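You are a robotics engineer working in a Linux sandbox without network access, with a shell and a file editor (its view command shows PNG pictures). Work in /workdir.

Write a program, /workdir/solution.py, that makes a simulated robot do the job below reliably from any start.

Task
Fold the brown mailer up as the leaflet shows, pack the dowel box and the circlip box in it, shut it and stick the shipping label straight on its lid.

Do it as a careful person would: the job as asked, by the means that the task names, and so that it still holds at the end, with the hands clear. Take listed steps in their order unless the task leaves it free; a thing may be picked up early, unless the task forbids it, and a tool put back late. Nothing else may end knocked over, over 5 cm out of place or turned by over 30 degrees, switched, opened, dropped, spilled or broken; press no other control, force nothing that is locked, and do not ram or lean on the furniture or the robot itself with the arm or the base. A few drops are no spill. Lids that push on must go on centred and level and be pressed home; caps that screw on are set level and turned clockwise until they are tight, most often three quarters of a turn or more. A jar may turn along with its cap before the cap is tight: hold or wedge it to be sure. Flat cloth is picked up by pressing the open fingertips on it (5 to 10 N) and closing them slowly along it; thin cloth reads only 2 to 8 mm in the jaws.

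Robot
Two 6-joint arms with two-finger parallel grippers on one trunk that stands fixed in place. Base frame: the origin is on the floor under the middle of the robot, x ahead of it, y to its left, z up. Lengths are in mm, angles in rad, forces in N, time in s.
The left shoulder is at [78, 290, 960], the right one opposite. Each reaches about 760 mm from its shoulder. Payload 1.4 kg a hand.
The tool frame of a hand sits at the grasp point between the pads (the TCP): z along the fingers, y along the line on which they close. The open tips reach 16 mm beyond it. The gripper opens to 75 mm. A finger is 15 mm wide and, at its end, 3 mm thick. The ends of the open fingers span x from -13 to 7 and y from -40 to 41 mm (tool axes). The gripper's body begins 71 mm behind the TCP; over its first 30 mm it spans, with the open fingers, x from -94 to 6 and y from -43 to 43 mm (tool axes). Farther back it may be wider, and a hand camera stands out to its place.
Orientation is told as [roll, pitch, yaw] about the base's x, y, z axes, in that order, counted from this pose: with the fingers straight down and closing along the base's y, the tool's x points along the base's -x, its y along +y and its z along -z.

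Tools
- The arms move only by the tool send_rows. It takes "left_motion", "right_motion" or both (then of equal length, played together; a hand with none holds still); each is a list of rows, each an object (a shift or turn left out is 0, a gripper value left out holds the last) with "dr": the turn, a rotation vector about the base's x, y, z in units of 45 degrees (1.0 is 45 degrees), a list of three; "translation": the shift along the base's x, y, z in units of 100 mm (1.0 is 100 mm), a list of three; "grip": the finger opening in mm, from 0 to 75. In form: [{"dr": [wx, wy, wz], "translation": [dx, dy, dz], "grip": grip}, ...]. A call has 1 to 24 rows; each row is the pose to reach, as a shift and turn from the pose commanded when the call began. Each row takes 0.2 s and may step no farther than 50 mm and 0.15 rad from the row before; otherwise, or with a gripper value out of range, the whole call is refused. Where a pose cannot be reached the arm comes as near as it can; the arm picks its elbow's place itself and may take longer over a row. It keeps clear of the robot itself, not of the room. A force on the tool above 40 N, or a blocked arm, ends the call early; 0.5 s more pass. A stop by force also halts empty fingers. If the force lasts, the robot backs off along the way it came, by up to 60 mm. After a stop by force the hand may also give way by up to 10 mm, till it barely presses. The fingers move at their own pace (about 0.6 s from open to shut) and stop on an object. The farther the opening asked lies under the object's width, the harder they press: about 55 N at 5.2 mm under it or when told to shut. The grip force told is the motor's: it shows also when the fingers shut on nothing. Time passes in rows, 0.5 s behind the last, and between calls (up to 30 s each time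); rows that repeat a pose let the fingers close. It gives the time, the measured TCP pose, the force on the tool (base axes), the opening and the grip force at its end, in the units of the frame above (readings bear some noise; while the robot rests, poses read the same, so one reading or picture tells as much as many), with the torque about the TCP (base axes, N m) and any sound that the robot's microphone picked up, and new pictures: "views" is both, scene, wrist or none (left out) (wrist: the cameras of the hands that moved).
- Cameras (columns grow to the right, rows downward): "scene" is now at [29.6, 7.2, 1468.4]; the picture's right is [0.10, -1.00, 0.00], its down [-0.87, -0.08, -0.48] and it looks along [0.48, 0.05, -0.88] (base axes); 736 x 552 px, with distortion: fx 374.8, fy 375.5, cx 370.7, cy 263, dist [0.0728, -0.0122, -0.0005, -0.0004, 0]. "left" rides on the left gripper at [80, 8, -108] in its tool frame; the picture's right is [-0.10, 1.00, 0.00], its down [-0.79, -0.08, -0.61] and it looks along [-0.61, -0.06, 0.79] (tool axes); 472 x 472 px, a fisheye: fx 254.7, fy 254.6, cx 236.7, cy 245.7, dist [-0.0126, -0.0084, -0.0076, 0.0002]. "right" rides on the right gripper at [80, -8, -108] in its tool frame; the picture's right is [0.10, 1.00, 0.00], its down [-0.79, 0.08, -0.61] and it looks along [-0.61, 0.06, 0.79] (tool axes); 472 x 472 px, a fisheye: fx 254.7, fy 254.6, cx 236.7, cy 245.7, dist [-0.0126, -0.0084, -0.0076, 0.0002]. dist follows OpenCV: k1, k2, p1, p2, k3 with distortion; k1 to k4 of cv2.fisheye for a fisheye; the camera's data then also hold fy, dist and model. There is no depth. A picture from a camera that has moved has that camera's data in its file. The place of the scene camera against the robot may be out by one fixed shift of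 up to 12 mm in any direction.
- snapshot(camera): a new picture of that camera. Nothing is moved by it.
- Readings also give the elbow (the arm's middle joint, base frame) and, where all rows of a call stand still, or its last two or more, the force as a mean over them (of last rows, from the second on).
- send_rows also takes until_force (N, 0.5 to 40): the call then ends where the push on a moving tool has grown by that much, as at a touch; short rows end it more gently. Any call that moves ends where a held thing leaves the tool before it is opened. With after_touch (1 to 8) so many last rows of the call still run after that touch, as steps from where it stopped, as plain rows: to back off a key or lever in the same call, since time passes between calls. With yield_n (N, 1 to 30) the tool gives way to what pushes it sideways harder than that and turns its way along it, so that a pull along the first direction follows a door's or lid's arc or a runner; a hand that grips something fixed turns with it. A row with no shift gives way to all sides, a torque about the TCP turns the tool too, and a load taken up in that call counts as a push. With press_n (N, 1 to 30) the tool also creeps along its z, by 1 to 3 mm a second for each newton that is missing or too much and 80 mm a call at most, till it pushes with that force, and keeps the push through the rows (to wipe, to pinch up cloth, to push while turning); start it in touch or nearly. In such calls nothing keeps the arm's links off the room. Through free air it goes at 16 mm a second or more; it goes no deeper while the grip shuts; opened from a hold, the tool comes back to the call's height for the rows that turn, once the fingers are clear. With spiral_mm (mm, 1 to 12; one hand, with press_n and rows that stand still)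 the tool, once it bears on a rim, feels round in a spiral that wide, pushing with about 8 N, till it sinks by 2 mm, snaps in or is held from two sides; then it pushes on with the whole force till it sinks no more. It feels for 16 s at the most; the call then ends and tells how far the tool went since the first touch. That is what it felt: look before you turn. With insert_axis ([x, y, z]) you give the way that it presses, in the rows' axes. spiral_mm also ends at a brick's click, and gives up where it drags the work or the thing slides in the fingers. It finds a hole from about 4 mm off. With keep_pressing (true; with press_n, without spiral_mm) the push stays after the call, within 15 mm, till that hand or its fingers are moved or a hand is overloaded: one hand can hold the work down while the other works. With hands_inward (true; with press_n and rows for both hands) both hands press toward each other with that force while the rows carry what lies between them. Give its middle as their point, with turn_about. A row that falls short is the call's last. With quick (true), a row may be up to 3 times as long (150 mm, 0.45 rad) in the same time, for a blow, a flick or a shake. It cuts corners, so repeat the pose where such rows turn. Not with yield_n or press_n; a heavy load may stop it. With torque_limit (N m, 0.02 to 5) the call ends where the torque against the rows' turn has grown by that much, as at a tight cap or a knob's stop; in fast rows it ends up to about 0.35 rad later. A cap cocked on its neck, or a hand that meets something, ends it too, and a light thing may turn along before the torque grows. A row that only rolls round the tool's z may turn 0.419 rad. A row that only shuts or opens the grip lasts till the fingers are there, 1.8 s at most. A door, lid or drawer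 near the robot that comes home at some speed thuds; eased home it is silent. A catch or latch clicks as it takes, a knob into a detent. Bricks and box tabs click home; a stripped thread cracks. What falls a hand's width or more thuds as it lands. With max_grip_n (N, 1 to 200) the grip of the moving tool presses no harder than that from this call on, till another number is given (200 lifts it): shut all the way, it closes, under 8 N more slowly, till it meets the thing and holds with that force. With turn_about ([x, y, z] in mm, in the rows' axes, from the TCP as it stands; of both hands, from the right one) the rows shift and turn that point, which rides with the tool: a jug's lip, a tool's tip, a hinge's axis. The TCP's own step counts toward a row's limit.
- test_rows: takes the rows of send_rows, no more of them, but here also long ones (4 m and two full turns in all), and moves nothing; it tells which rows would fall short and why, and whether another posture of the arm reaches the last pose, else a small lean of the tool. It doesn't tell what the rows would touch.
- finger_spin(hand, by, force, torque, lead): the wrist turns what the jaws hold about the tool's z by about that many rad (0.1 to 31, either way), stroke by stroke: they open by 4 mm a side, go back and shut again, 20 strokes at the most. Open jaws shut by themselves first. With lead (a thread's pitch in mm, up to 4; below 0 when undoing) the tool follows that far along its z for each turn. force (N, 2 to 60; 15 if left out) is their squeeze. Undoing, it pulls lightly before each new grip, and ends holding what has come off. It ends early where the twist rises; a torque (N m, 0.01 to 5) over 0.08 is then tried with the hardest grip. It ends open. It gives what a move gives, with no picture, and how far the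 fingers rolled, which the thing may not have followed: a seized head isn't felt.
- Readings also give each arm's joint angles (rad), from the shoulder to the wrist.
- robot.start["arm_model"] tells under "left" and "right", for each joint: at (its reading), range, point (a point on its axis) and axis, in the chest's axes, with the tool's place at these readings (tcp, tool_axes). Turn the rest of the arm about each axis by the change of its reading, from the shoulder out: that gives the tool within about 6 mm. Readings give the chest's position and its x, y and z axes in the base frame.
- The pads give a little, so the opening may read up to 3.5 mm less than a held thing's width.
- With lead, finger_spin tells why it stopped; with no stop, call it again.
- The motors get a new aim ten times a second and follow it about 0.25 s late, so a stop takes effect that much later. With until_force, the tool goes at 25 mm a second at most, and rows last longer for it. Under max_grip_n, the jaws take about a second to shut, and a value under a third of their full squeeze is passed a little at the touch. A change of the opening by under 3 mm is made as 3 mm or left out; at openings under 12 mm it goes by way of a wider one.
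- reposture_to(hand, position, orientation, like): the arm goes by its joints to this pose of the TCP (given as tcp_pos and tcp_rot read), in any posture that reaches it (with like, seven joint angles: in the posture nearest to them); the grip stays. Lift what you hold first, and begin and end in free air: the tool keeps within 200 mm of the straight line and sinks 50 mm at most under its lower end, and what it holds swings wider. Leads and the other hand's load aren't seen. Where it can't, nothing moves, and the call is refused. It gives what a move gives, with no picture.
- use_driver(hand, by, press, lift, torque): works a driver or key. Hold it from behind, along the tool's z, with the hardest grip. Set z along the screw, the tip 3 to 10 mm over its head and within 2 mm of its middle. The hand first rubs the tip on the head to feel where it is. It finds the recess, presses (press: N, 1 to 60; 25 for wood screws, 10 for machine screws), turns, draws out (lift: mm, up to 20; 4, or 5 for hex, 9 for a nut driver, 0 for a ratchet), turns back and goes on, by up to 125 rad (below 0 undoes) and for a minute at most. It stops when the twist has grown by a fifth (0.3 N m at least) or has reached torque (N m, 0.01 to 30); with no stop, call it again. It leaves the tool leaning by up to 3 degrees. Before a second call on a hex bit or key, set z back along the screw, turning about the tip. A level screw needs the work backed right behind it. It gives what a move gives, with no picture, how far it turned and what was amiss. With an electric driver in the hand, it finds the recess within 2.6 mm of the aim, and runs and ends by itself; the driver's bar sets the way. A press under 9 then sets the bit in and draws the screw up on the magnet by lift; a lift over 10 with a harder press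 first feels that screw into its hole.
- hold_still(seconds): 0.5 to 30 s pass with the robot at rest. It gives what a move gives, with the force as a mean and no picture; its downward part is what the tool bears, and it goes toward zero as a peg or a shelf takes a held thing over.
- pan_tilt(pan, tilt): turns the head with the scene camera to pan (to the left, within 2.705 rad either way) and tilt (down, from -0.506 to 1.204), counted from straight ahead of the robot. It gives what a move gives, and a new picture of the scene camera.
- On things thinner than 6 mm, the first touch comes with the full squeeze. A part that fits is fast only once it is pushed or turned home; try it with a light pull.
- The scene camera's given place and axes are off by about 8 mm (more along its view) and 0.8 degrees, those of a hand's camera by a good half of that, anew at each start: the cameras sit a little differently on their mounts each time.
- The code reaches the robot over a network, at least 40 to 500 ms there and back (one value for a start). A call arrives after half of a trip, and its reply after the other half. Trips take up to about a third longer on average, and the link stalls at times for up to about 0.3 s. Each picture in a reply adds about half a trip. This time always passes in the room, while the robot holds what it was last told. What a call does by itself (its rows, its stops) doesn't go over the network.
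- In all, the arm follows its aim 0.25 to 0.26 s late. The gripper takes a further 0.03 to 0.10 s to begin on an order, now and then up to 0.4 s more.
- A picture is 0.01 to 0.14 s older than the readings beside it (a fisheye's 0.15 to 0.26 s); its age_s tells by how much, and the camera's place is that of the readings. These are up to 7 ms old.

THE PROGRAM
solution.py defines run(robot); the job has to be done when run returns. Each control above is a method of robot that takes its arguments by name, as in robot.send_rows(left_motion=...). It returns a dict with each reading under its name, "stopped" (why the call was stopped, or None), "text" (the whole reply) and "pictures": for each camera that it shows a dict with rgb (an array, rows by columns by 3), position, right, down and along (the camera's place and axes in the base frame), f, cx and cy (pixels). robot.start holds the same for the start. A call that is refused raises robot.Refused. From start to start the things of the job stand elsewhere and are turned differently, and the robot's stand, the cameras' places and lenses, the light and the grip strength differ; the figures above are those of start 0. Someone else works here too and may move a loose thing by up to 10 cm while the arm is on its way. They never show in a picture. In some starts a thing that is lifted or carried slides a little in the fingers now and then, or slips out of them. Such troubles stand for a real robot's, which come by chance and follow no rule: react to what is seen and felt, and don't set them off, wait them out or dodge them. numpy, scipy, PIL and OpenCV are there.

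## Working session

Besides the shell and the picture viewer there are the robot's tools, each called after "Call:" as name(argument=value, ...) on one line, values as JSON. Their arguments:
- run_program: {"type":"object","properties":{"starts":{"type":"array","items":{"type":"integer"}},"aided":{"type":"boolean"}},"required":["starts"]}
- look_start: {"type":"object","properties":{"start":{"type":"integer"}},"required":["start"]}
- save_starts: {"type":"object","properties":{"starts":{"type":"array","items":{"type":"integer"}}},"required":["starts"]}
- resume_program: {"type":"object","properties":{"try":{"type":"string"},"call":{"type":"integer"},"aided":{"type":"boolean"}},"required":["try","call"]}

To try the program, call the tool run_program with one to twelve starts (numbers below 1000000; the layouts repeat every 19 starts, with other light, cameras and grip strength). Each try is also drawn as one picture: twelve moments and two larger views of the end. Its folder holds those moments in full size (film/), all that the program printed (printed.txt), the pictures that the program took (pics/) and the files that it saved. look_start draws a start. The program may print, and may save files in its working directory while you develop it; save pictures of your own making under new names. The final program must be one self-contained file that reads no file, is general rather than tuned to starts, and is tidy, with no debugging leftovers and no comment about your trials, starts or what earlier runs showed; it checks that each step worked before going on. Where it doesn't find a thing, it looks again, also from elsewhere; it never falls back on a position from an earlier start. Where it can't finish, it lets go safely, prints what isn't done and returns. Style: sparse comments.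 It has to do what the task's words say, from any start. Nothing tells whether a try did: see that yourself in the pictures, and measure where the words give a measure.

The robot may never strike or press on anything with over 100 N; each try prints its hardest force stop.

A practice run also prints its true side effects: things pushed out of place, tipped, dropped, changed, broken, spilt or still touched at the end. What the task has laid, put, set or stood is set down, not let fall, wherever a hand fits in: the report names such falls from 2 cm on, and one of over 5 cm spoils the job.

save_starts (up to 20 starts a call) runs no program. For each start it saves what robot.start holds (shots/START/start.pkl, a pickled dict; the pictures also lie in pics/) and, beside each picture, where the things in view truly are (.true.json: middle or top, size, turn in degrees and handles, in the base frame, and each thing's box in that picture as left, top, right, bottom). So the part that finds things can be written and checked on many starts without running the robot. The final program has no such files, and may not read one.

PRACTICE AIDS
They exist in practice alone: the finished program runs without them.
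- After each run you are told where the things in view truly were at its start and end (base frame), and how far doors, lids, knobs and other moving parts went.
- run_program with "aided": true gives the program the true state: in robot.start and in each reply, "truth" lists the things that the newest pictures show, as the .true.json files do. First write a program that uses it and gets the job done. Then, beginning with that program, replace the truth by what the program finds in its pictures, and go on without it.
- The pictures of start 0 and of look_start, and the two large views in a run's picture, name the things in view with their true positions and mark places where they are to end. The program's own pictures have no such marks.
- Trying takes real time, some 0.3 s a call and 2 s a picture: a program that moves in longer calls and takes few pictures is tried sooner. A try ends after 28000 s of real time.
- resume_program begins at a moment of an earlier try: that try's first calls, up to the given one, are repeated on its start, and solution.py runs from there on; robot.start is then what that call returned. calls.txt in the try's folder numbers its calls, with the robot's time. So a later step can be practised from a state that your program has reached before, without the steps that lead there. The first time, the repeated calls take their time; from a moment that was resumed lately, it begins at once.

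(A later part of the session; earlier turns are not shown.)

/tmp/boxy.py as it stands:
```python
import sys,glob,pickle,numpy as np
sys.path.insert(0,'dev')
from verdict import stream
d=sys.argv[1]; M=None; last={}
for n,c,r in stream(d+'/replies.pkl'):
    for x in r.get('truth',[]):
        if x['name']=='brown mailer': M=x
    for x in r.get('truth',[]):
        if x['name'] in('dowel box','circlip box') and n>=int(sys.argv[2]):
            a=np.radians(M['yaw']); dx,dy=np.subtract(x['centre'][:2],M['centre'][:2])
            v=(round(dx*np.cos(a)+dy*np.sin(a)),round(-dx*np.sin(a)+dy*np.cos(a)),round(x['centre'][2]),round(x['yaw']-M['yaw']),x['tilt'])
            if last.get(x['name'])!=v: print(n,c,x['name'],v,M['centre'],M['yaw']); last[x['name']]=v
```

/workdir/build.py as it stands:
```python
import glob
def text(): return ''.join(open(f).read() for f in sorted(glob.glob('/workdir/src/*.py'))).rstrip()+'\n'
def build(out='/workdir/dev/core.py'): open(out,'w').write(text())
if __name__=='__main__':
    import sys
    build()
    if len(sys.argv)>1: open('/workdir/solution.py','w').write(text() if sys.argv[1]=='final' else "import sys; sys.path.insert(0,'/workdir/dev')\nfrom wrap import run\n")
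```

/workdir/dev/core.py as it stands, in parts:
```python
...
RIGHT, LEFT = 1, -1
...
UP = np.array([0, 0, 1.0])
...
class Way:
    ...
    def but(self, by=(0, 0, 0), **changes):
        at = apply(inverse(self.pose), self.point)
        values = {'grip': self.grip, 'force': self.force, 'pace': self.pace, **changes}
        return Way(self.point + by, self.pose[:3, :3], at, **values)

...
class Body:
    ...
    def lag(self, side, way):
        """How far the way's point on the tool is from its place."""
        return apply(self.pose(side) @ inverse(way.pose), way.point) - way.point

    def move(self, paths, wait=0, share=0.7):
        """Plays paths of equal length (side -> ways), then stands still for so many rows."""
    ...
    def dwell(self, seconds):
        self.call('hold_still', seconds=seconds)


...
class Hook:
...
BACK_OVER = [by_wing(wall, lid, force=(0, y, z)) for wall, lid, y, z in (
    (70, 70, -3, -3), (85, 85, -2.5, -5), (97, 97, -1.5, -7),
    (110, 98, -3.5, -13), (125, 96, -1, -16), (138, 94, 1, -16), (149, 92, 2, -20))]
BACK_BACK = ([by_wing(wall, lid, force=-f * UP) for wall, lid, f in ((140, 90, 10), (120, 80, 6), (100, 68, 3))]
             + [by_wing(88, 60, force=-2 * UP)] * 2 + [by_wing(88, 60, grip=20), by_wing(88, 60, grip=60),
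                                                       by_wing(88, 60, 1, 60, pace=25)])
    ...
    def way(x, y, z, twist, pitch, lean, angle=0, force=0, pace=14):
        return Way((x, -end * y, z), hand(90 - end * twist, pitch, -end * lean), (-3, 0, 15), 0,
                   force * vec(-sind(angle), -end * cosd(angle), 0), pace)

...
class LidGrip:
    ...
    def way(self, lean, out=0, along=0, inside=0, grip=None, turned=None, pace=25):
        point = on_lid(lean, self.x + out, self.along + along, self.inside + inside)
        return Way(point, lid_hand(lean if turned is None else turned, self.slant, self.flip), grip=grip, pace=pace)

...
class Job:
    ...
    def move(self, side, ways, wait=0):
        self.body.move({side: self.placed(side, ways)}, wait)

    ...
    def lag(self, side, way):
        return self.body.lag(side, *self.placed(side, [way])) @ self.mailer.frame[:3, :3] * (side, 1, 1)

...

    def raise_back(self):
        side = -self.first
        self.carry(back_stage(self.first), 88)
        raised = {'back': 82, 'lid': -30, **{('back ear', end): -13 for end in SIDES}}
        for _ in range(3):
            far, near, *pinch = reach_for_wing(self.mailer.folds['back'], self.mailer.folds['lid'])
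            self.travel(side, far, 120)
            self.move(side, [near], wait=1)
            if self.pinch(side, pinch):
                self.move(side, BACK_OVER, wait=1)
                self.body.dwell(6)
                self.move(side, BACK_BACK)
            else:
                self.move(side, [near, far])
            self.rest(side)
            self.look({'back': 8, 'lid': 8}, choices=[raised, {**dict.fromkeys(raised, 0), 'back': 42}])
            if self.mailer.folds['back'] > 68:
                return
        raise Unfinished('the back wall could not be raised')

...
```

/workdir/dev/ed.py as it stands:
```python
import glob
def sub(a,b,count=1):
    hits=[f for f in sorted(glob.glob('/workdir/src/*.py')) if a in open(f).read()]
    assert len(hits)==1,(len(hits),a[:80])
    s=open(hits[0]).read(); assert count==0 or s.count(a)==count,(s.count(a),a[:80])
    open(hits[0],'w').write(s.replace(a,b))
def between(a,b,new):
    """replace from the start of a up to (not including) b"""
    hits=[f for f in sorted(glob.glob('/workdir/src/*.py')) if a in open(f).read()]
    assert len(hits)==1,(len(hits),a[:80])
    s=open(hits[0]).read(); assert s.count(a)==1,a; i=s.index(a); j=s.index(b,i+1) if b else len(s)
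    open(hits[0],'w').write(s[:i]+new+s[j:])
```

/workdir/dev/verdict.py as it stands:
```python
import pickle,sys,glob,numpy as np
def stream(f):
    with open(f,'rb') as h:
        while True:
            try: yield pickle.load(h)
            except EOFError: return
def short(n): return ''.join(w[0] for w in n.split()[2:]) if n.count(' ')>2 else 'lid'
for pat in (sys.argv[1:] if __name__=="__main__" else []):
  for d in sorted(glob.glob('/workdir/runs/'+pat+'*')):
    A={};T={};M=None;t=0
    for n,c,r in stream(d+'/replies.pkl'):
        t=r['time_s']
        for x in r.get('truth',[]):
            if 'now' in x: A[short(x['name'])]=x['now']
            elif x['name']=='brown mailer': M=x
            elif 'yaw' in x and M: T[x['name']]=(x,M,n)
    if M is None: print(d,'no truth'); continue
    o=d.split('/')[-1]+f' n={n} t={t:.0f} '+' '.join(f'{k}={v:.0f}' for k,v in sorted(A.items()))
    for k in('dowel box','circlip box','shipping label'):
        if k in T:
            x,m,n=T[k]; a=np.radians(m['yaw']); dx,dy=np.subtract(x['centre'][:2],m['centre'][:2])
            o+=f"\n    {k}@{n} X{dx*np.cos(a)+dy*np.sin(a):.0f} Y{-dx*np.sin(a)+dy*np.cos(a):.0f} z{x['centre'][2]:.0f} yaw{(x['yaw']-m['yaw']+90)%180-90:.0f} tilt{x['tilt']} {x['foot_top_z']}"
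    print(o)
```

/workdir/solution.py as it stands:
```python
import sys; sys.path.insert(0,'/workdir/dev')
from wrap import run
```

View /workdir/runs/119_start164/film.png

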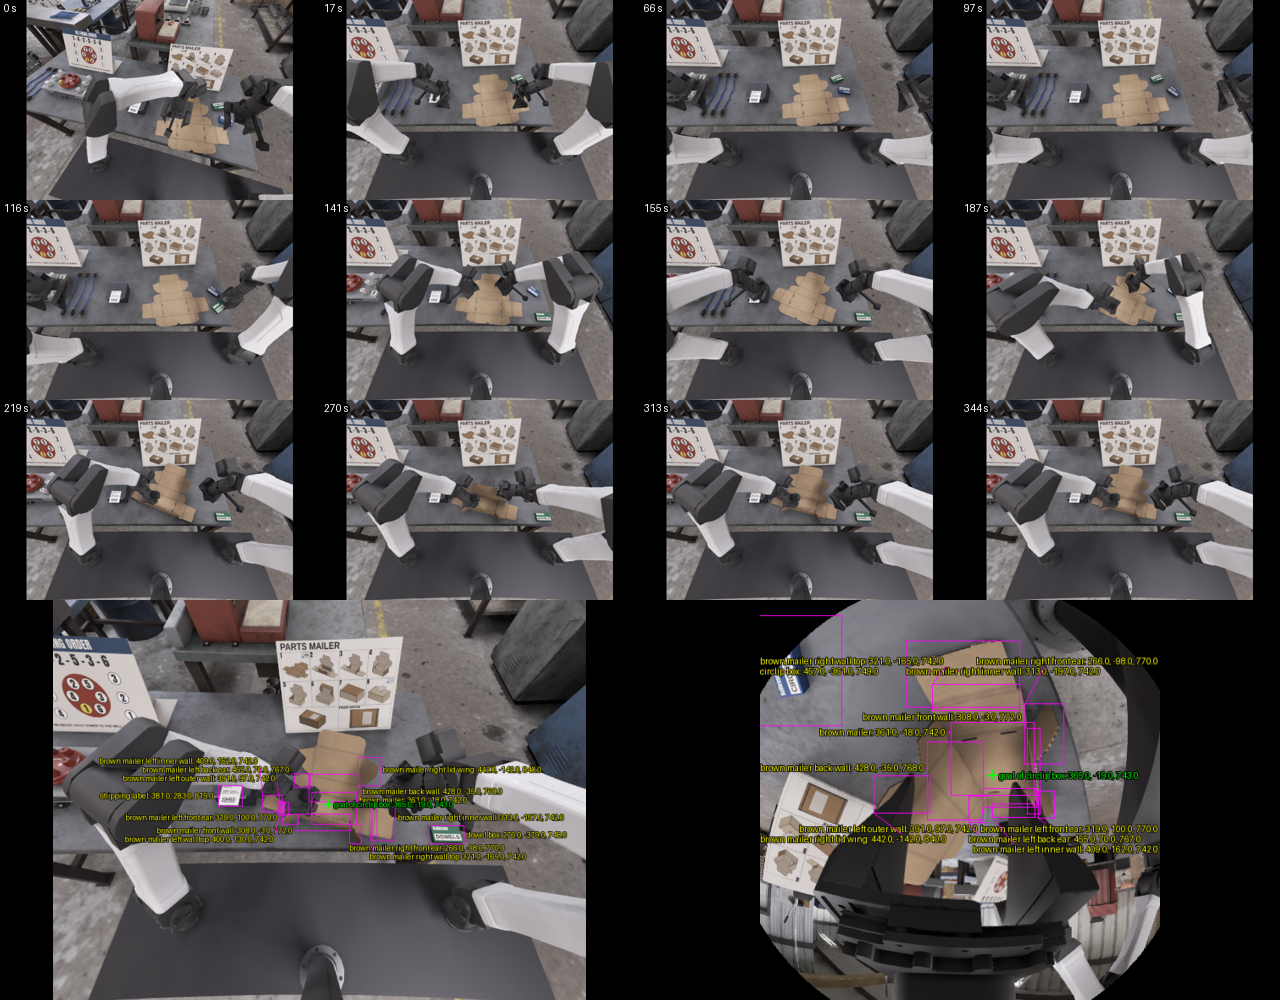

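```bash
cd /workdir && python - <<'E'
import sys; sys.path.insert(0,'dev')
from ed import *
sub('''                self.move(side, BACK_OVER, wait=1)
                self.body.dwell(6)
                self.move(side, BACK_BACK)
''','''                self.crease_back(side)
''')
sub('''    def raise_back(self):
''','''    def crease_back(self, side):
        """Where the wall stalls on its way over, it is taken up again and pulled forward harder."""
        ways = BACK_OVER
        for pull in (4, 8, 11):
            self.move(side, ways, wait=1)
            if self.lag(side, ways[-1])[1] < 12:
                break
            ways = [BACK_OVER[2], *(way.but(force=way.force - (0, pull, 0)) for way in BACK_OVER[3:-1]), BACK_OVER[-1]]
        self.body.dwell(6)
        self.move(side, BACK_BACK)

    def raise_back(self):
''')
E
awk 'length>120' src/*.py; python build.py dev
```

```text
(no output)
```

Call:
resume_program(try="119_start164", call=116, aided=true)

```text
start 164: the program ran to its end; ended at 840 s after 254 calls; force stops 1, the hardest at 40 N; side effects: none; picture: runs/120_start164/film.png
truly, at the start (base frame, mm): brown mailer middle [341.0, -92.0, 741.0], turned -82.0 degrees; dowel box middle [571.0, -263.0, 748.0], turned 113.0 degrees; brown mailer inside top [345.0, -91.0, 743.0], turned -82.0 degrees; circlip box middle [466.0, -300.0, 749.0], turned 80.0 degrees; shipping label middle [381.0, 283.0, 815.0], turned -91.0 degrees; brown mailer left front ear middle [244.0, 5.0, 741.0], turned to -0.0 degrees (shut 90.0, open 0.0); brown mailer left outer wall middle [325.0, 26.0, 741.0], turned to -0.0 degrees (shut 90.0, open 0.0); brown mailer right front ear middle [273.0, -211.0, 741.0], turned to -0.0 degrees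 (shut 90.0, open 0.0); brown mailer right wall top middle [361.0, -243.0, 741.0], turned to 0.0 degrees (shut 90.0, open 0.0); brown mailer right outer wall middle [357.0, -210.0, 741.0], turned to -0.0 degrees (shut 90.0, open 0.0); brown mailer left wall top middle [321.0, 60.0, 741.0], turned to 0.0 degrees (shut 90.0, open 0.0); brown mailer right inner wall middle [366.0, -276.0, 741.0], turned to 0.0 degrees (shut 90.0, open 0.0); brown mailer left inner wall middle [316.0, 93.0, 741.0], turned to 0.0 degrees (shut 90.0, open 0.0); brown mailer front wall middle [258.0, -103.0, 741.0], turned to 0.0 degrees (shut 90.0, open 0.0); brown mailer left back ear middle [409.0, 27.0, 741.0], turned to 0.0 degrees (shut 90.0, open 0.0); brown mailer right back ear middle [438.0, -188.0, 741.0], turned to 0.0 degrees (shut 90.0, open 0.0)
truly, at the end (base frame, mm): brown mailer middle [394.0, -64.0, 741.0], turned -88.0 degrees; brown mailer inside top [398.0, -64.0, 743.0], turned -88.0 degrees; circlip box middle [402.0, -28.0, 752.0], turned -178.0 degrees; shipping label middle [394.0, -77.0, 802.0], turned -85.0 degrees; lead boot middle [299.0, 495.0, 749.0], turned -90.0 degrees; lead boot middle [299.0, 550.0, 749.0], turned -90.0 degrees; lead boot middle [299.0, 605.0, 749.0], turned -90.0 degrees; label feeder middle [424.0, 283.0, 777.0], turned -91.0 degrees; ignition lead middle [450.0, 489.0, 745.0]; ignition lead middle [450.0, 544.0, 745.0]; ignition lead middle [450.0, 599.0, 745.0]; brown mailer right wall top middle [397.0, -149.0, 803.0], turned to 80.2 degrees (shut 90.0, open 0.0); brown mailer right front ear middle [367.0, -150.0, 771.0], turned to 89.5 degrees (shut 90.0, open 0.0); brown mailer right outer wall middle [398.0, -152.0, 772.0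], turned to 89.6 degrees (shut 90.0, open 0.0); brown mailer right inner wall middle [397.0, -145.0, 774.0], turned to 99.1 degrees (shut 90.0, open 0.0); brown mailer right back ear middle [427.0, -148.0, 770.0], turned to 89.5 degrees (shut 90.0, open 0.0)
truly, parts that move: brown mailer left front ear turns from 90 (shut) to 0 (open) degrees: -0 at the start, -75.5 to 155.7 on the way, 89.5 at the end; brown mailer left outer wall turns from 90 (shut) to 0 (open) degrees: -0 at the start, -0 to 90.5 on the way, 89.6 at the end; brown mailer right front ear turns from 90 (shut) to 0 (open) degrees: -0 at the start, -75.5 to 156.6 on the way, 89.5 at the end; brown mailer right wall top turns from 90 (shut) to 0 (open) degrees: 0 at the start, -0.2 to 93.3 on the way, 80.2 at the end; brown mailer right outer wall turns from 90 (shut) to 0 (open) degrees: -0 at the start, -0 to 90.4 on the way, 89.6 at the end; brown mailer left wall top turns from 90 (shut) to 0 (open) degrees: 0 at the start, 0 to 98.9 on the way, 80.3 at the end; brown mailer right inner wall turns from 90 (shut) to 0 (open) degrees: 0 at the start, -0.1 to 110.9 on the way, 99.1 at the end; brown mailer left inner wall turns from 90 (shut) to 0 (open) degrees: 0 at the start, 0 to 111.2 on the way, 98.9 at the end
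end
```

```bash
cd /workdir; sed -n '1,/== 5/p' runs/120_start164/log.txt | cut -c1-200; grep -B3 -A6 "!! stopped.*force" runs/120_start164/log.txt | cut -c1-200; python dev/verdict.py 120; python /tmp/boxy.py runs/119_start160 225 | grep dowel | head -20; grep -h "lid_height/press/press" runs/119_start16[0-3]/log.txt | cut -c1-150
```

```text
108 restored (np.float64(0.0), '/workdir/runs/119_start164', 116)
108 == 4 the back wall t=249 real=286
110 raise_back/carry L[-25. -77.  42.] lag[1. 3. 2.] f[-0. -0.  3.] g2.2 M358,-19,-106 rfe=-42 fw=87 lfe=-42 bw=40
111 raise_back/carry L[-26. -80.  42.] lag[2. 5. 2.] f[-0.  1.  2.] g2.2 M358,-19,-106 
112   fit card [ 361.  -17. -106.] share 0.96 err 3.5,2.2,0.4  [1]
113 raise_back/carry/renew_hold L[-52. -55.  42.] lag[-2. -1. -0.] f[-0. -2. 14.] g2.2 M358,-19,-106 
115 raise_back R[ 76. 166.  97.] lag[2. 1. 1.] f[ 1. -0.  0.] g70.4 M358,-19,-106 
115 -- live from here
116 raise_back/pinch R[ 76. 128. 129.] lag[ 1.  2. -1.] f[0. 1. 0.] g2.2 M358,-19,-106 z743 t2 bw=56
117 raise_back/crease_back R[ 76.  -1. 119.] lag[ 5. 21. 14.] f[13. -6. 30.] g2.2 M358,-19,-106 bw=108 rlw=3 lid=-8
118 raise_back/crease_back R[ 76.  -1. 119.] lag[ 6.  2. -2.] f[ 5. -3. 21.] g2.2 M358,-19,-106 bw=141 lbe=-8 rbe=-8 rlw=-0 lid=-47
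120 raise_back/crease_back R[162. 102. 141.] lag[-1. -0. -1.] f[ 1. -2. -0.] g60.2 M358,-18,-106 bw=82 lbe=-12 rbe=-12 lid=-56
122   fit card [ 362.  -16. -105.] share 0.98 err 4.3,2.2,0.7 bw=84(82) lid=-36(-56) [1]
122   fit card [ 362.  -16. -105.] share 0.98 err 4.3,2.2,0.7 bw=83(82) lid=-36(-56) rbe=-11(-12) lbe=-9(-12) [1]
122 == 5 the ears t=291 real=329
218 second_side/latch_side/roll_side L[-46.   2.  40.] lag[ 1. -3.  6.] f[-0. -1.  2.] g47.4 M391,-89,-88 lwt=91
219 second_side/latch_side/roll_side L[-66.  20.  26.] lag[ 1. -4.  6.] f[-1. -2.  3.] g29.1 M391,-90,-88 liw=49 lwt=99
221 second_side/latch_side/seat_side L[-87.  22.   7.] lag[ 2.  4. 13.] f[-1. -3. 17.] g13.8 M396,-92,-89 liw=104 lwt=70 lfe=93
222 !! stopped in row 2 (left hand): the force on the tool passed its limit at 40 N (the readings are from after the stop); the commanded pose is now the measured one
225 !! heard: click, click
226 second_side/latch_side/seat_side L[-87.  22.   7.] lag[-3. -4. -0.] f[-1. -1. 19.] g10.9 M396,-91,-87 liw=100 lwt=80 lfe=90
227 second_side/latch_side/seat_side L[-85.   0.  95.] lag[-7. -6. -9.] f[-2. -1. -0.] g25.9 M396,-90,-87 
230   fit card [400. -87. -87.] share 0.98 err 4.0,3.0,-0.2 bw=93(91) lid=-30(-26) [1]
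230   fit card [400. -87. -87.] share 0.98 err 4.1,2.5,-0.1 low=89(90) lwt=88(80) liw=91(99) lbe=90(90) lfe=90(90) bw=93(91) lid=-31(-26) [1]
230 == 8 packing t=556 real=915
120_start164 n=370 t=840 bw=91 fw=89 lbe=90 lfe=90 lid=92 liw=99 llw=103 low=90 lwt=80 rbe=90 rfe=90 riw=99 rlw=103 row=90 rwt=80 tf=88
    dowel box@324 X27 Y2 z751 yaw-90 tilt0 [743.0, 760.0]
    circlip box@370 X-36 Y9 z752 yaw-90 tilt0 [743.0, 761.0]
    shipping label@370 X13 Y-0 z802 yaw3 tilt3 [800.0, 804.0]
229 snapshot dowel box (368, 139, 748, 1, 0) [369.0, -7.0, 741.0] -91.0
235 send_rows dowel box (368, 140, 749, 1, 0) [369.0, -7.0, 741.0] -91.0
236 send_rows dowel box (369, 136, 780, 1, 1) [369.0, -7.0, 741.0] -91.0
238 send_rows dowel box (219, -2, 782, 270, 1) [369.0, -7.0, 741.0] -91.0
239 send_rows dowel box (26, -3, 830, 270, 1) [369.0, -7.0, 741.0] -91.0
242 send_rows dowel box (26, -2, 752, 270, 0) [369.0, -7.0, 741.0] -91.0
243 send_rows dowel box (26, 1, 751, 270, 0) [374.0, -5.0, 741.0] -91.0
266 send_rows dowel box (25, -2, 751, 269, 0) [384.0, -8.0, 741.0] -91.0
270 send_rows dowel box (25, -3, 751, 269, 0) [384.0, -7.0, 741.0] -91.0
272 send_rows dowel box (25, -2, 751, 269, 0) [383.0, -7.0, 741.0] -91.0
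273 send_rows dowel box (25, -3, 751, 269, 0) [383.0, -7.0, 741.0] -91.0
275 send_rows dowel box (25, -1, 751, 269, 0) [383.0, -7.0, 741.0] -92.0
276 send_rows dowel box (25, -2, 751, 269, 0) [383.0, -6.0, 741.0] -92.0
281 send_rows dowel box (25, -2, 751, 270, 0) [382.0, -6.0, 742.0] -92.0
282 send_rows dowel box (25, -2, 752, 270, 0) [382.0, -6.0, 742.0] -92.0
283 send_rows dowel box (26, -1, 751, 269, 0) [383.0, -8.0, 741.0] -90.0
285 send_rows dowel box (25, -1, 751, 269, 0) [383.0, -9.0, 741.0] -90.0
289 send_rows dowel box (25, -2, 751, 269, 0) [383.0, -9.0, 741.0] -90.0
298 send_rows dowel box (25, -2, 751, 270, 0) [384.0, -10.0, 741.0] -90.0
299 send_rows dowel box (25, -2, 751, -91, 0) [386.0, -12.0, 741.0] -88.0
310 shut_lid/lid_height/press/press R[ 0. 30. 63.] lag[ 2.  0. -1.] f[ 1. -3.  3.] g0.0 M375,-15,-88 
311 shut_lid/lid_height/press/press R[ 0. 30. 60.] lag[2. 1. 1.] f[0. 1. 8.] g0.0 M375,-15,-88 
314 shut_lid/<genexpr>/lid_height/press/press R[  0. -34.  63.] lag[ 5. -1. -3.] f[-0. -1.  3.] g0.0 M375,-15,-88 
315 shut_lid/<genexpr>/lid_height/press/press R[  0. -34.  57.] lag[ 4. -2.  2.] f[ 1.  1. 15.] g0.0 M375,-15,-88 
314 shut_lid/lid_height/press/press R[-0. 30. 63.] lag[2. 0. 0.] f[-0. -1.  2.] g0.0 M385,-9,-91 
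315 shut_lid/lid_height/press/press R[-0. 30. 56.] lag[2. 1. 7.] f[ 0. -0.  8.] g0.0 M385,-9,-91 
318 shut_lid/<genexpr>/lid_height/press/press R[  0. -34.  63.] lag[ 2. -0. -2.] f[-0.  1.  5.] g0.0 M385,-9,-91 
319 shut_lid/<genexpr>/lid_height/press/press R[  0. -34.  60.] lag[ 2. -0. -1.] f[ 1. -1. 10.] g0.0 M385,-9,-91 
339 shut_lid/lid_height/press/press R[ 0. 30. 63.] lag[ 1.  0. -1.] f[-0. -0.  4.] g0.0 M393,-11,-89 
340 shut_lid/lid_height/press/press R[ 0. 30. 62.] lag[ 2.  0. -1.] f[0. 1. 9.] g0.0 M393,-11,-89 
343 shut_lid/<genexpr>/lid_height/press/press R[  0. -34.  63.] lag[ 2.  1. -3.] f[-0. -0.  2.] g0.0 M393,-11,-89 
344 shut_lid/<genexpr>/lid_height/press/press R[  0. -34.  55.] lag[3. 0. 4.] f[ 0.  1. 13.] g0.0 M393,-11,-89 
303 shut_lid/lid_height/press/press R[ 0. 30. 63.] lag[ 1.  0. -2.] f[-0.  1.  5.] g0.0 M386,3,-87 
304 shut_lid/lid_height/press/press R[ 0. 30. 64.] lag[ 2.  1. -3.] f[-0.  1.  8.] g0.0 M386,3,-87 
307 shut_lid/<genexpr>/lid_height/press/press R[  0. -34.  63.] lag[ 1. -1. -3.] f[ 1. -1.  4.] g0.0 M386,3,-87 
308 shut_lid/<genexpr>/lid_height/press/press R[  0. -34.  58.] lag[3. 0. 1.] f[-0. -1. 12.] g0.0 M386,3,-87 
```

```bash
cd /workdir && grep -h "pack_box/put_box\|fit \(green\|blue\) \[ *-\?[0-9]\{1,2\}\. " runs/119_start1{60,57,63}/log.txt runs/120*/log.txt | cut -c1-150; sed -n '/def put_box/,/def stage_box/p' src/i_job.py
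```

```text
34   fit blue [ 3.  0. -0.] share 0.95 err -1.8,-2.7,-0.5 [1]
50   fit green [ 3.  0. -0.] share 0.93 err -3.0,-4.6,-0.6 [1]
240 pack/pack_box/put_box R[27. -2. 95.] lag[ 1. -2. -0.] f[ 1. -1. -0.] g48.9 M369,-7,-91 
241   fit green [ 17.  14. -23.] share 0.34 err -10.0,-18.0,-23.5 [1]
242 pack/pack_box/put_box R[26. -0.  9.] lag[ 1. -4.  7.] f[ 2. -2.  6.] g48.9 M369,-7,-91 
243 pack/pack_box/put_box R[26.  8.  9.] lag[-1. -0.  2.] f[ 0. -1.  0.] g56.9 M374,-5,-91 
244 pack/pack_box/put_box R[26.  8. 95.] lag[ 2. -3. -2.] f[ 1. -0.  1.] g56.9 M374,-5,-91 
257 pack/pack_box/put_box R[-33.   0.  96.] lag[ 1. -2.  1.] f[ 1. -0. -1.] g43.9 M374,-5,-91 
258   fit blue [-0. -0. -1.] share 0.79 err 4.5,-3.0,-2.1 [1]
259 pack/pack_box/put_box R[-34.   2.  10.] lag[ 2. -4.  3.] f[ 1. -0.  4.] g43.9 M374,-5,-91 
260 pack/pack_box/put_box R[-34.  10.  10.] lag[-1. -2.  4.] f[ 0. -1.  1.] g51.9 M374,-5,-91 
261 pack/pack_box/put_box R[-34.  10.  96.] lag[ 0. -1. -6.] f[ 0. -0.  1.] g51.9 M374,-5,-91 
247 pack/pack_box/put_box R[-33.  -0.  96.] lag[-1. -0.  2.] f[ 1. -1. -1.] g44.0 M408,-10,-90 
248   fit blue [ 7.  1. -0.] share 0.47 err 3.9,0.2,0.3 [1]
249 pack/pack_box/put_box R[-32.   2.  10.] lag[ 1. -3.  6.] f[ 1. -1.  4.] g44.0 M408,-10,-90 
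250 pack/pack_box/put_box R[-32.  10.  10.] lag[-3.  1.  6.] f[ 1. -1.  1.] g52.0 M411,-8,-90 
251 pack/pack_box/put_box R[-32.  10.  96.] lag[ 3. -2. -5.] f[ 1. -1. -1.] g52.0 M411,-8,-90 
296   fit green [ 6.  0. -2.] share 0.49 err 4.4,-2.4,-2.5 [1]
324 pack/pack_box/put_box R[27. -2. 95.] lag[ 0. -3. -1.] f[-0. -1. -0.] g49.0 M408,-13,-90 
325   fit green [ 5.  1. -3.] share 0.46 err 4.9,-1.2,-3.0 [1]
326 pack/pack_box/put_box R[27.  1.  9.] lag[ 0. -3.  6.] f[ 1. -2.  4.] g49.0 M408,-13,-90 
327 pack/pack_box/put_box R[27.  9.  9.] lag[-0. -2.  2.] f[ 0. -1.  0.] g57.0 M410,-13,-89 
328 pack/pack_box/put_box R[27.  9. 95.] lag[ 1. -3. -4.] f[ 0. -1. -0.] g57.0 M410,-13,-89 
39   fit green [2. 0. 0.] share 0.94 err 5.3,-0.8,0.5 [1]
235 pack/pack_box/put_box R[27. -2. 95.] lag[ 2. -3. -2.] f[-1. -2. -2.] g49.0 M370,4,-92 
236   fit green [ 3.  2. -3.] share 0.68 err 0.9,0.6,-1.9 [1]
237 pack/pack_box/put_box R[26.  3.  9.] lag[-0. -2.  6.] f[-0. -2.  2.] g49.0 M371,5,-92 
238 pack/pack_box/put_box R[26. 11.  9.] lag[ 0. -1.  1.] f[-0. -1.  1.] g56.8 M376,7,-92 
239 pack/pack_box/put_box R[26. 11. 95.] lag[ 1. -1. -5.] f[ 1. -1. -1.] g56.8 M376,7,-92 
252 pack/pack_box/put_box R[-33.  -0.  96.] lag[ 3. -2. -2.] f[ 1. -1. -0.] g43.7 M376,7,-92 
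253   fit blue [ 4.  2. -4.] share 0.64 err 0.2,0.9,-2.7 [1]
254 pack/pack_box/put_box R[-35.   4.  10.] lag[ 1. -3.  6.] f[ 1. -1.  6.] g43.7 M376,7,-92 
255 pack/pack_box/put_box R[-35.  12.  10.] lag[-0. -2.  3.] f[-0. -0. -0.] g51.8 M376,7,-92 
256 pack/pack_box/put_box R[-35.  12.  96.] lag[ 1. -1. -5.] f[-2.  2. -1.] g51.8 M376,7,-92 
250 pack/pack_box/put_box R[27. -2. 95.] lag[ 1. -4. -1.] f[-0. -0. -1.] g49.0 M383,-56,-93 
251   fit green [ 1.  2. -1.] share 0.90 err 4.0,1.3,-0.3 [1]
252 pack/pack_box/put_box R[27.  2.  9.] lag[ 2. -5.  2.] f[-0. -1.  4.] g49.0 M383,-56,-93 
253 pack/pack_box/put_box R[27. 10.  9.] lag[ 0. -6.  0.] f[-1. -0.  0.] g57.0 M384,-56,-93 
254 pack/pack_box/put_box R[27. 10. 95.] lag[-1. -2. -3.] f[ 0. -0. -1.] g57.0 M384,-56,-93 
267 pack/pack_box/put_box R[-33.   0.  96.] lag[ 1. -3. -2.] f[ 0. -0. -0.] g43.8 M384,-56,-93 
268   fit blue [ 2.  2. -3.] share 0.57 err 2.9,0.9,-2.7 [1]
269 pack/pack_box/put_box R[-34.   3.  10.] lag[ 0. -3.  5.] f[ 1. -1.  5.] g43.8 M384,-56,-93 
270 pack/pack_box/put_box R[-34.  11.  10.] lag[-2. -1.  2.] f[ 1. -0. -0.] g51.8 M385,-56,-94 
271 pack/pack_box/put_box R[-34.  11.  96.] lag[ 2. -2. -4.] f[-0.  1. -0.] g51.8 M385,-56,-94 
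    def put_box(self, name, grasp, T, height, opening, push=0):
        """Sets the held box down in that frame, from that height, and pushes it so far ahead."""
        body, (size, colour, _) = self.body, BOXES[name]
        above = grasp.placed(T).but(height * UP, pace=25)
        body.travel({RIGHT: above}, above.point[2])
        for _ in range(3):
            body.move({RIGHT: [above]}, wait=1)
            if not self.holds_box(name):
                return None
            held = Block((0, 0, 0), size, body.pose(RIGHT) @ inverse(grasp.pose), colour)
            held, share = fit_shape([self.view(RIGHT)], held, reach=10)
            way = grasp.placed(T @ shift(-held.place[0] * np.interp(share, (0.4, 0.7), (0, 1)), 0, 0))
            way = way.but(-body.lag(RIGHT, above) * (0.7, 0.7, 0))
            down = [way.but(height * UP), way.but(12 * UP, pace=14), way.but(force=-2 * UP, pace=4)]
            body.move({RIGHT: down}, wait=1)
            if body.lag(RIGHT, way)[2] < 24:
                way = way.but(-push * T[:3, 0])
                body.move({RIGHT: [way.but(pace=3), way, way.but(grip=size[1] + opening)]}, wait=2)
                return body.move({RIGHT: [way.but(20 * UP), way.but(height * UP, pace=20)]})
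        raise Unfinished(f'the {name} could not be set down')

    def stage_box(self, name, swept, mailer):
```

```bash
cd /workdir && python - <<'E'
import sys; sys.path.insert(0,'dev')
from ed import *
between('''            down = [way.but(height * UP), way.but(12 * UP, pace=14)''','''                return body.move({RIGHT: [way.but(20 * UP), way.but(height''','''            down = [way.but(height * UP), way.but(14 * UP, pace=14)]
            way = way.but(-push * T[:3, 0])
            body.move({RIGHT: down + [way.but(11 * UP, pace=3), way.but(force=-2 * UP, pace=4)]}, wait=1)
            if body.lag(RIGHT, way)[2] < 24:
                body.move({RIGHT: [way.but(grip=size[1] + opening)]}, wait=2)
''')
sub('''"""Sets the held box down in that frame, from that height, and pushes it so far ahead."""''','''"""Lowers the held box from that height into that frame, takes it so far ahead and sets it down."""''')
E
awk 'length>120' src/*.py; python build.py dev
```

```text
(no output)
```

Call:
run_program(starts=[168,169,170,171,172,173,174,175,176,177,178,179], aided=true)

```text
start 168: the program ran to its end; ended at 860 s after 371 calls; force stops 1, the hardest at 40 N; side effects: none; picture: runs/121_start168/film.png
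truly, at the start (base frame, mm): brown mailer middle [404.0, 63.0, 741.0], turned -87.0 degrees; dowel box middle [544.0, -181.0, 748.0], turned 94.0 degrees; brown mailer inside top [408.0, 63.0, 743.0], turned -87.0 degrees; circlip box middle [639.0, -194.0, 749.0], turned -110.0 degrees; shipping label middle [513.0, 364.0, 815.0], turned -109.0 degrees; brown mailer left front ear middle [315.0, 167.0, 741.0], turned to -0.0 degrees (shut 90.0, open 0.0); brown mailer front wall middle [319.0, 59.0, 741.0], turned to 0.0 degrees (shut 90.0, open 0.0); brown mailer left outer wall middle [398.0, 182.0, 741.0], turned to -0.0 degrees (shut 90.0, open 0.0); brown mailer left wall top middle [396.0, 215.0, 741.0], turned to 0.0 degrees (shut 90.0, open 0.0); brown mailer left inner wall middle [395.0, 249.0, 741.0], turned to 0.0 degrees (shut 90.0, open 0.0); brown mailer right front ear middle [326.0, -50.0, 741.0], turned to -0.0 degrees (shut 90.0, open 0.0); brown mailer left back ear middle [481.0, 175.0, 741.0], turned to 0.0 degrees (shut 90.0, open 0.0); brown mailer back wall middle [488.0, 67.0, 741.0], turned to -0.0 degrees (shut 90.0, open 0.0); brown mailer right outer wall middle [409.0, -56.0, 741.0], turned to -0.0 degrees (shut 90.0, open 0.0); brown mailer right wall top middle [411.0, -90.0, 741.0], turned to 0.0 degrees (shut 90.0, open 0.0); brown mailer right back ear middle [492.0, -42.0, 741.0], turned to 0.0 degrees (shut 90.0, open 0.0)
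truly, at the end (base frame, mm): brown mailer middle [376.0, -17.0, 741.0], turned -91.0 degrees; brown mailer inside top [380.0, -17.0, 743.0], turned -91.0 degrees; shipping label middle [377.0, -37.0, 802.0], turned -90.0 degrees; lead boot middle [349.0, 545.0, 749.0], turned -90.0 degrees; lead boot middle [349.0, 600.0, 749.0], turned -90.0 degrees; ignition lead middle [500.0, 539.0, 745.0]; ignition lead middle [500.0, 594.0, 745.0]; label feeder middle [553.0, 351.0, 777.0], turned -109.0 degrees; brown mailer right wall top middle [375.0, -102.0, 803.0], turned to 88.5 degrees (shut 90.0, open 0.0); brown mailer right front ear middle [345.0, -102.0, 771.0], turned to 89.5 degrees (shut 90.0, open 0.0); brown mailer right outer wall middle [375.0, -105.0, 772.0], turned to 89.5 degrees (shut 90.0, open 0.0); ignition lead middle [500.0, 649.0, 745.0]; brown mailer right inner wall middle [375.0, -98.0, 773.0], turned to 90.8 degrees (shut 90.0, open 0.0); brown mailer right lid wing middle [377.0, -89.0, 778.0], turned to 103.2 degrees (shut 90.0, open 0.0); brown mailer left wall top middle [377.0, 68.0, 802.0], turned to 92.3 degrees (shut 90.0, open 0.0)
truly, parts that move: brown mailer left front ear turns from 90 (shut) to 0 (open) degrees: -0 at the start, -75.4 to 154.8 on the way, 89.5 at the end; brown mailer front wall turns from 90 (shut) to 0 (open) degrees: 0 at the start, 0 to 160.2 on the way, 89.3 at the end; brown mailer left outer wall turns from 90 (shut) to 0 (open) degrees: -0 at the start, -0 to 90.5 on the way, 89.6 at the end; brown mailer left wall top turns from 90 (shut) to 0 (open) degrees: 0 at the start, 0 to 99.2 on the way, 92.3 at the end; brown mailer left inner wall turns from 90 (shut) to 0 (open) degrees: 0 at the start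, 0 to 113.1 on the way, 87.1 at the end; brown mailer right front ear turns from 90 (shut) to 0 (open) degrees: -0 at the start, -75.4 to 155.8 on the way, 89.5 at the end; brown mailer left back ear turns from 90 (shut) to 0 (open) degrees: 0 at the start, -28.4 to 137.1 on the way, 89.5 at the end; brown mailer back wall turns from 90 (shut) to 0 (open) degrees: -0 at the start, -0 to 148.7 on the way, 91.1 at the end
end

start 169: the program ran to its end; ended at 838 s after 375 calls; force stops 0; side effects: none; picture: runs/121_start169/film.png
truly, at the start (base frame, mm): brown mailer middle [300.0, -19.0, 741.0], turned -116.0 degrees; dowel box middle [412.0, -333.0, 748.0], turned 10.0 degrees; brown mailer inside top [304.0, -21.0, 743.0], turned -116.0 degrees; circlip box middle [279.0, -326.0, 749.0], turned -120.0 degrees; shipping label middle [496.0, 179.0, 815.0], turned -66.0 degrees; brown mailer front wall middle [224.0, 17.0, 741.0], turned to 0.0 degrees (shut 90.0, open 0.0); brown mailer right back ear middle [328.0, -154.0, 741.0], turned to 0.0 degrees (shut 90.0, open 0.0); brown mailer right wall top middle [234.0, -157.0, 741.0], turned to 0.0 degrees (shut 90.0, open 0.0); brown mailer right inner wall middle [219.0, -187.0, 741.0], turned to 0.0 degrees (shut 90.0, open 0.0); brown mailer left front ear middle [273.0, 115.0, 741.0], turned to -0.0 degrees (shut 90.0, open 0.0); brown mailer right outer wall middle [248.0, -127.0, 741.0], turned to -0.0 degrees (shut 90.0, open 0.0); brown mailer left outer wall middle [352.0, 88.0, 741.0], turned to -0.0 degrees (shut 90.0, open 0.0); brown mailer left wall top middle [367.0, 118.0, 741.0], turned to 0.0 degrees (shut 90.0, open 0.0); brown mailer right lid wing middle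 [408.0, -182.0, 741.0], turned to 0.0 degrees (shut 90.0, open 0.0); brown mailer back wall middle [376.0, -56.0, 741.0], turned to -0.0 degrees (shut 90.0, open 0.0); brown mailer right front ear middle [178.0, -81.0, 741.0], turned to -0.0 degrees (shut 90.0, open 0.0)
truly, at the end (base frame, mm): brown mailer middle [351.0, -76.0, 741.0], turned -102.0 degrees; brown mailer inside top [355.0, -77.0, 743.0], turned -102.0 degrees; circlip box middle [367.0, -49.0, 752.0], turned 168.0 degrees; shipping label middle [351.0, -97.0, 802.0], turned -103.0 degrees; lead boot middle [249.0, 445.0, 749.0], turned -90.0 degrees; lead boot middle [249.0, 500.0, 749.0], turned -90.0 degrees; lead boot middle [249.0, 555.0, 749.0], turned -90.0 degrees; ignition lead middle [400.0, 439.0, 745.0]; ignition lead middle [400.0, 494.0, 745.0]; ignition lead middle [400.0, 549.0, 745.0]; brown mailer right wall top middle [334.0, -160.0, 803.0], turned to 86.3 degrees (shut 90.0, open 0.0); brown mailer right outer wall middle [333.0, -163.0, 772.0], turned to 89.6 degrees (shut 90.0, open 0.0); brown mailer right front ear middle [304.0, -153.0, 771.0], turned to 89.5 degrees (shut 90.0, open 0.0); brown mailer right inner wall middle [334.0, -156.0, 773.0], turned to 93.1 degrees (shut 90.0, open 0.0); brown mailer right back ear middle [363.0, -166.0, 770.0], turned to 89.5 degrees (shut 90.0, open 0.0); lead boot middle [551.0, 445.0, 749.0], turned -90.0 degrees
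truly, parts that move: brown mailer front wall turns from 90 (shut) to 0 (open) degrees: 0 at the start, 0 to 158.5 on the way, 89.4 at the end; brown mailer right back ear turns from 90 (shut) to 0 (open) degrees: 0 at the start, -30.7 to 150.8 on the way, 89.5 at the end; brown mailer right wall top turns from 90 (shut) to 0 (open) degrees: 0 at the start, 0 to 98.7 on the way, 86.3 at the end; brown mailer right inner wall turns from 90 (shut) to 0 (open) degrees: 0 at the start, -0.1 to 110.9 on the way, 93.1 at the end; brown mailer left front ear turns from 90 (shut) to 0 (open) degrees: -0 at the start, -70 to 155.1 on the way, 89.5 at the end; brown mailer right outer wall turns from 90 (shut) to 0 (open) degrees: -0 at the start, -0 to 90.4 on the way, 89.6 at the end; brown mailer left outer wall turns from 90 (shut) to 0 (open) degrees: -0 at the start, -0 to 90.4 on the way, 89.7 at the end; brown mailer left wall top turns from 90 (shut) to 0 (open) degrees: 0 at the start, 0 to 79.9 on the way, 78.6 at the end
end

start 170: the program ran to its end; ended at 765 s after 349 calls; force stops 0; side effects: none; picture: runs/121_start170/film.png
truly, at the start (base frame, mm): brown mailer middle [416.0, 19.0, 741.0], turned -56.0 degrees; dowel box middle [567.0, -270.0, 748.0], turned 43.0 degrees; brown mailer inside top [419.0, 21.0, 743.0], turned -56.0 degrees; circlip box middle [428.0, -331.0, 749.0], turned -108.0 degrees; shipping label middle [535.0, 308.0, 815.0], turned -95.0 degrees; brown mailer left outer wall middle [348.0, 117.0, 741.0], turned to -0.0 degrees (shut 90.0, open 0.0); brown mailer left wall top middle [329.0, 145.0, 741.0], turned to 0.0 degrees (shut 90.0, open 0.0); brown mailer left inner wall middle [310.0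, 173.0, 741.0], turned to 0.0 degrees (shut 90.0, open 0.0); brown mailer left front ear middle [286.0, 62.0, 741.0], turned to -0.0 degrees (shut 90.0, open 0.0); brown mailer left back ear middle [423.0, 156.0, 741.0], turned to 0.0 degrees (shut 90.0, open 0.0); brown mailer front wall middle [346.0, -28.0, 741.0], turned to 0.0 degrees (shut 90.0, open 0.0); brown mailer back wall middle [485.0, 67.0, 741.0], turned to -0.0 degrees (shut 90.0, open 0.0); brown mailer left lid wing middle [498.0, 196.0, 741.0], turned to 0.0 degrees (shut 90.0, open 0.0); brown mailer lid middle [554.0, 114.0, 741.0], turned to -0.0 degrees (shut 90.0, open 0.0); brown mailer right front ear middle [408.0, -118.0, 741.0], turned to -0.0 degrees (shut 90.0, open 0.0); brown mailer right outer wall middle [483.0, -79.0, 741.0], turned to -0.0 degrees (shut 90.0, open 0.0)
truly, at the end (base frame, mm): brown mailer middle [393.0, 13.0, 741.0], turned -85.0 degrees; brown mailer inside top [397.0, 14.0, 743.0], turned -85.0 degrees; shipping label middle [395.0, -7.0, 802.0], turned -85.0 degrees; lead boot middle [349.0, 495.0, 749.0], turned -90.0 degrees; lead boot middle [349.0, 550.0, 749.0], turned -90.0 degrees; lead boot middle [349.0, 605.0, 749.0], turned -90.0 degrees; ignition lead middle [500.0, 489.0, 745.0]; ignition lead middle [500.0, 544.0, 745.0]; ignition lead middle [500.0, 599.0, 745.0]; brown mailer left wall top middle [386.0, 98.0, 803.0], turned to 86.2 degrees (shut 90.0, open 0.0); label feeder middle [578.0, 305.0, 777.0], turned -95.0 degrees; brown mailer left front ear middle [355.0, 96.0, 771.0], turned to 89.5 degrees (shut 90.0, open 0.0); brown mailer left outer wall middle [386.0, 102.0, 772.0], turned to 89.6 degrees (shut 90.0, open 0.0); brown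 mailer left inner wall middle [386.0, 94.0, 773.0], turned to 93.1 degrees (shut 90.0, open 0.0); brown mailer left lid wing middle [388.0, 85.0, 778.0], turned to 103.1 degrees (shut 90.0, open 0.0); brown mailer left back ear middle [415.0, 101.0, 770.0], turned to 89.5 degrees (shut 90.0, open 0.0)
truly, parts that move: brown mailer left outer wall turns from 90 (shut) to 0 (open) degrees: -0 at the start, -0 to 90.4 on the way, 89.6 at the end; brown mailer left wall top turns from 90 (shut) to 0 (open) degrees: 0 at the start, 0 to 98.8 on the way, 86.2 at the end; brown mailer left inner wall turns from 90 (shut) to 0 (open) degrees: 0 at the start, -1.2 to 109.4 on the way, 93.1 at the end; brown mailer left front ear turns from 90 (shut) to 0 (open) degrees: -0 at the start, -74.2 to 156.1 on the way, 89.5 at the end; brown mailer left back ear turns from 90 (shut) to 0 (open) degrees: 0 at the start, -27 to 154.7 on the way, 89.5 at the end; brown mailer front wall turns from 90 (shut) to 0 (open) degrees: 0 at the start, 0 to 159.8 on the way, 89.3 at the end; brown mailer back wall turns from 90 (shut) to 0 (open) degrees: -0 at the start, -0 to 147.9 on the way, 91.1 at the end; brown mailer left lid wing turns from 90 (shut) to 0 (open) degrees: 0 at the start, -1.5 to 172 on the way, 103.1 at the end
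end

start 171: the program ran to its end; ended at 915 s after 385 calls; force stops 1, the hardest at 40 N; side effects: none; picture: runs/121_start171/film.png
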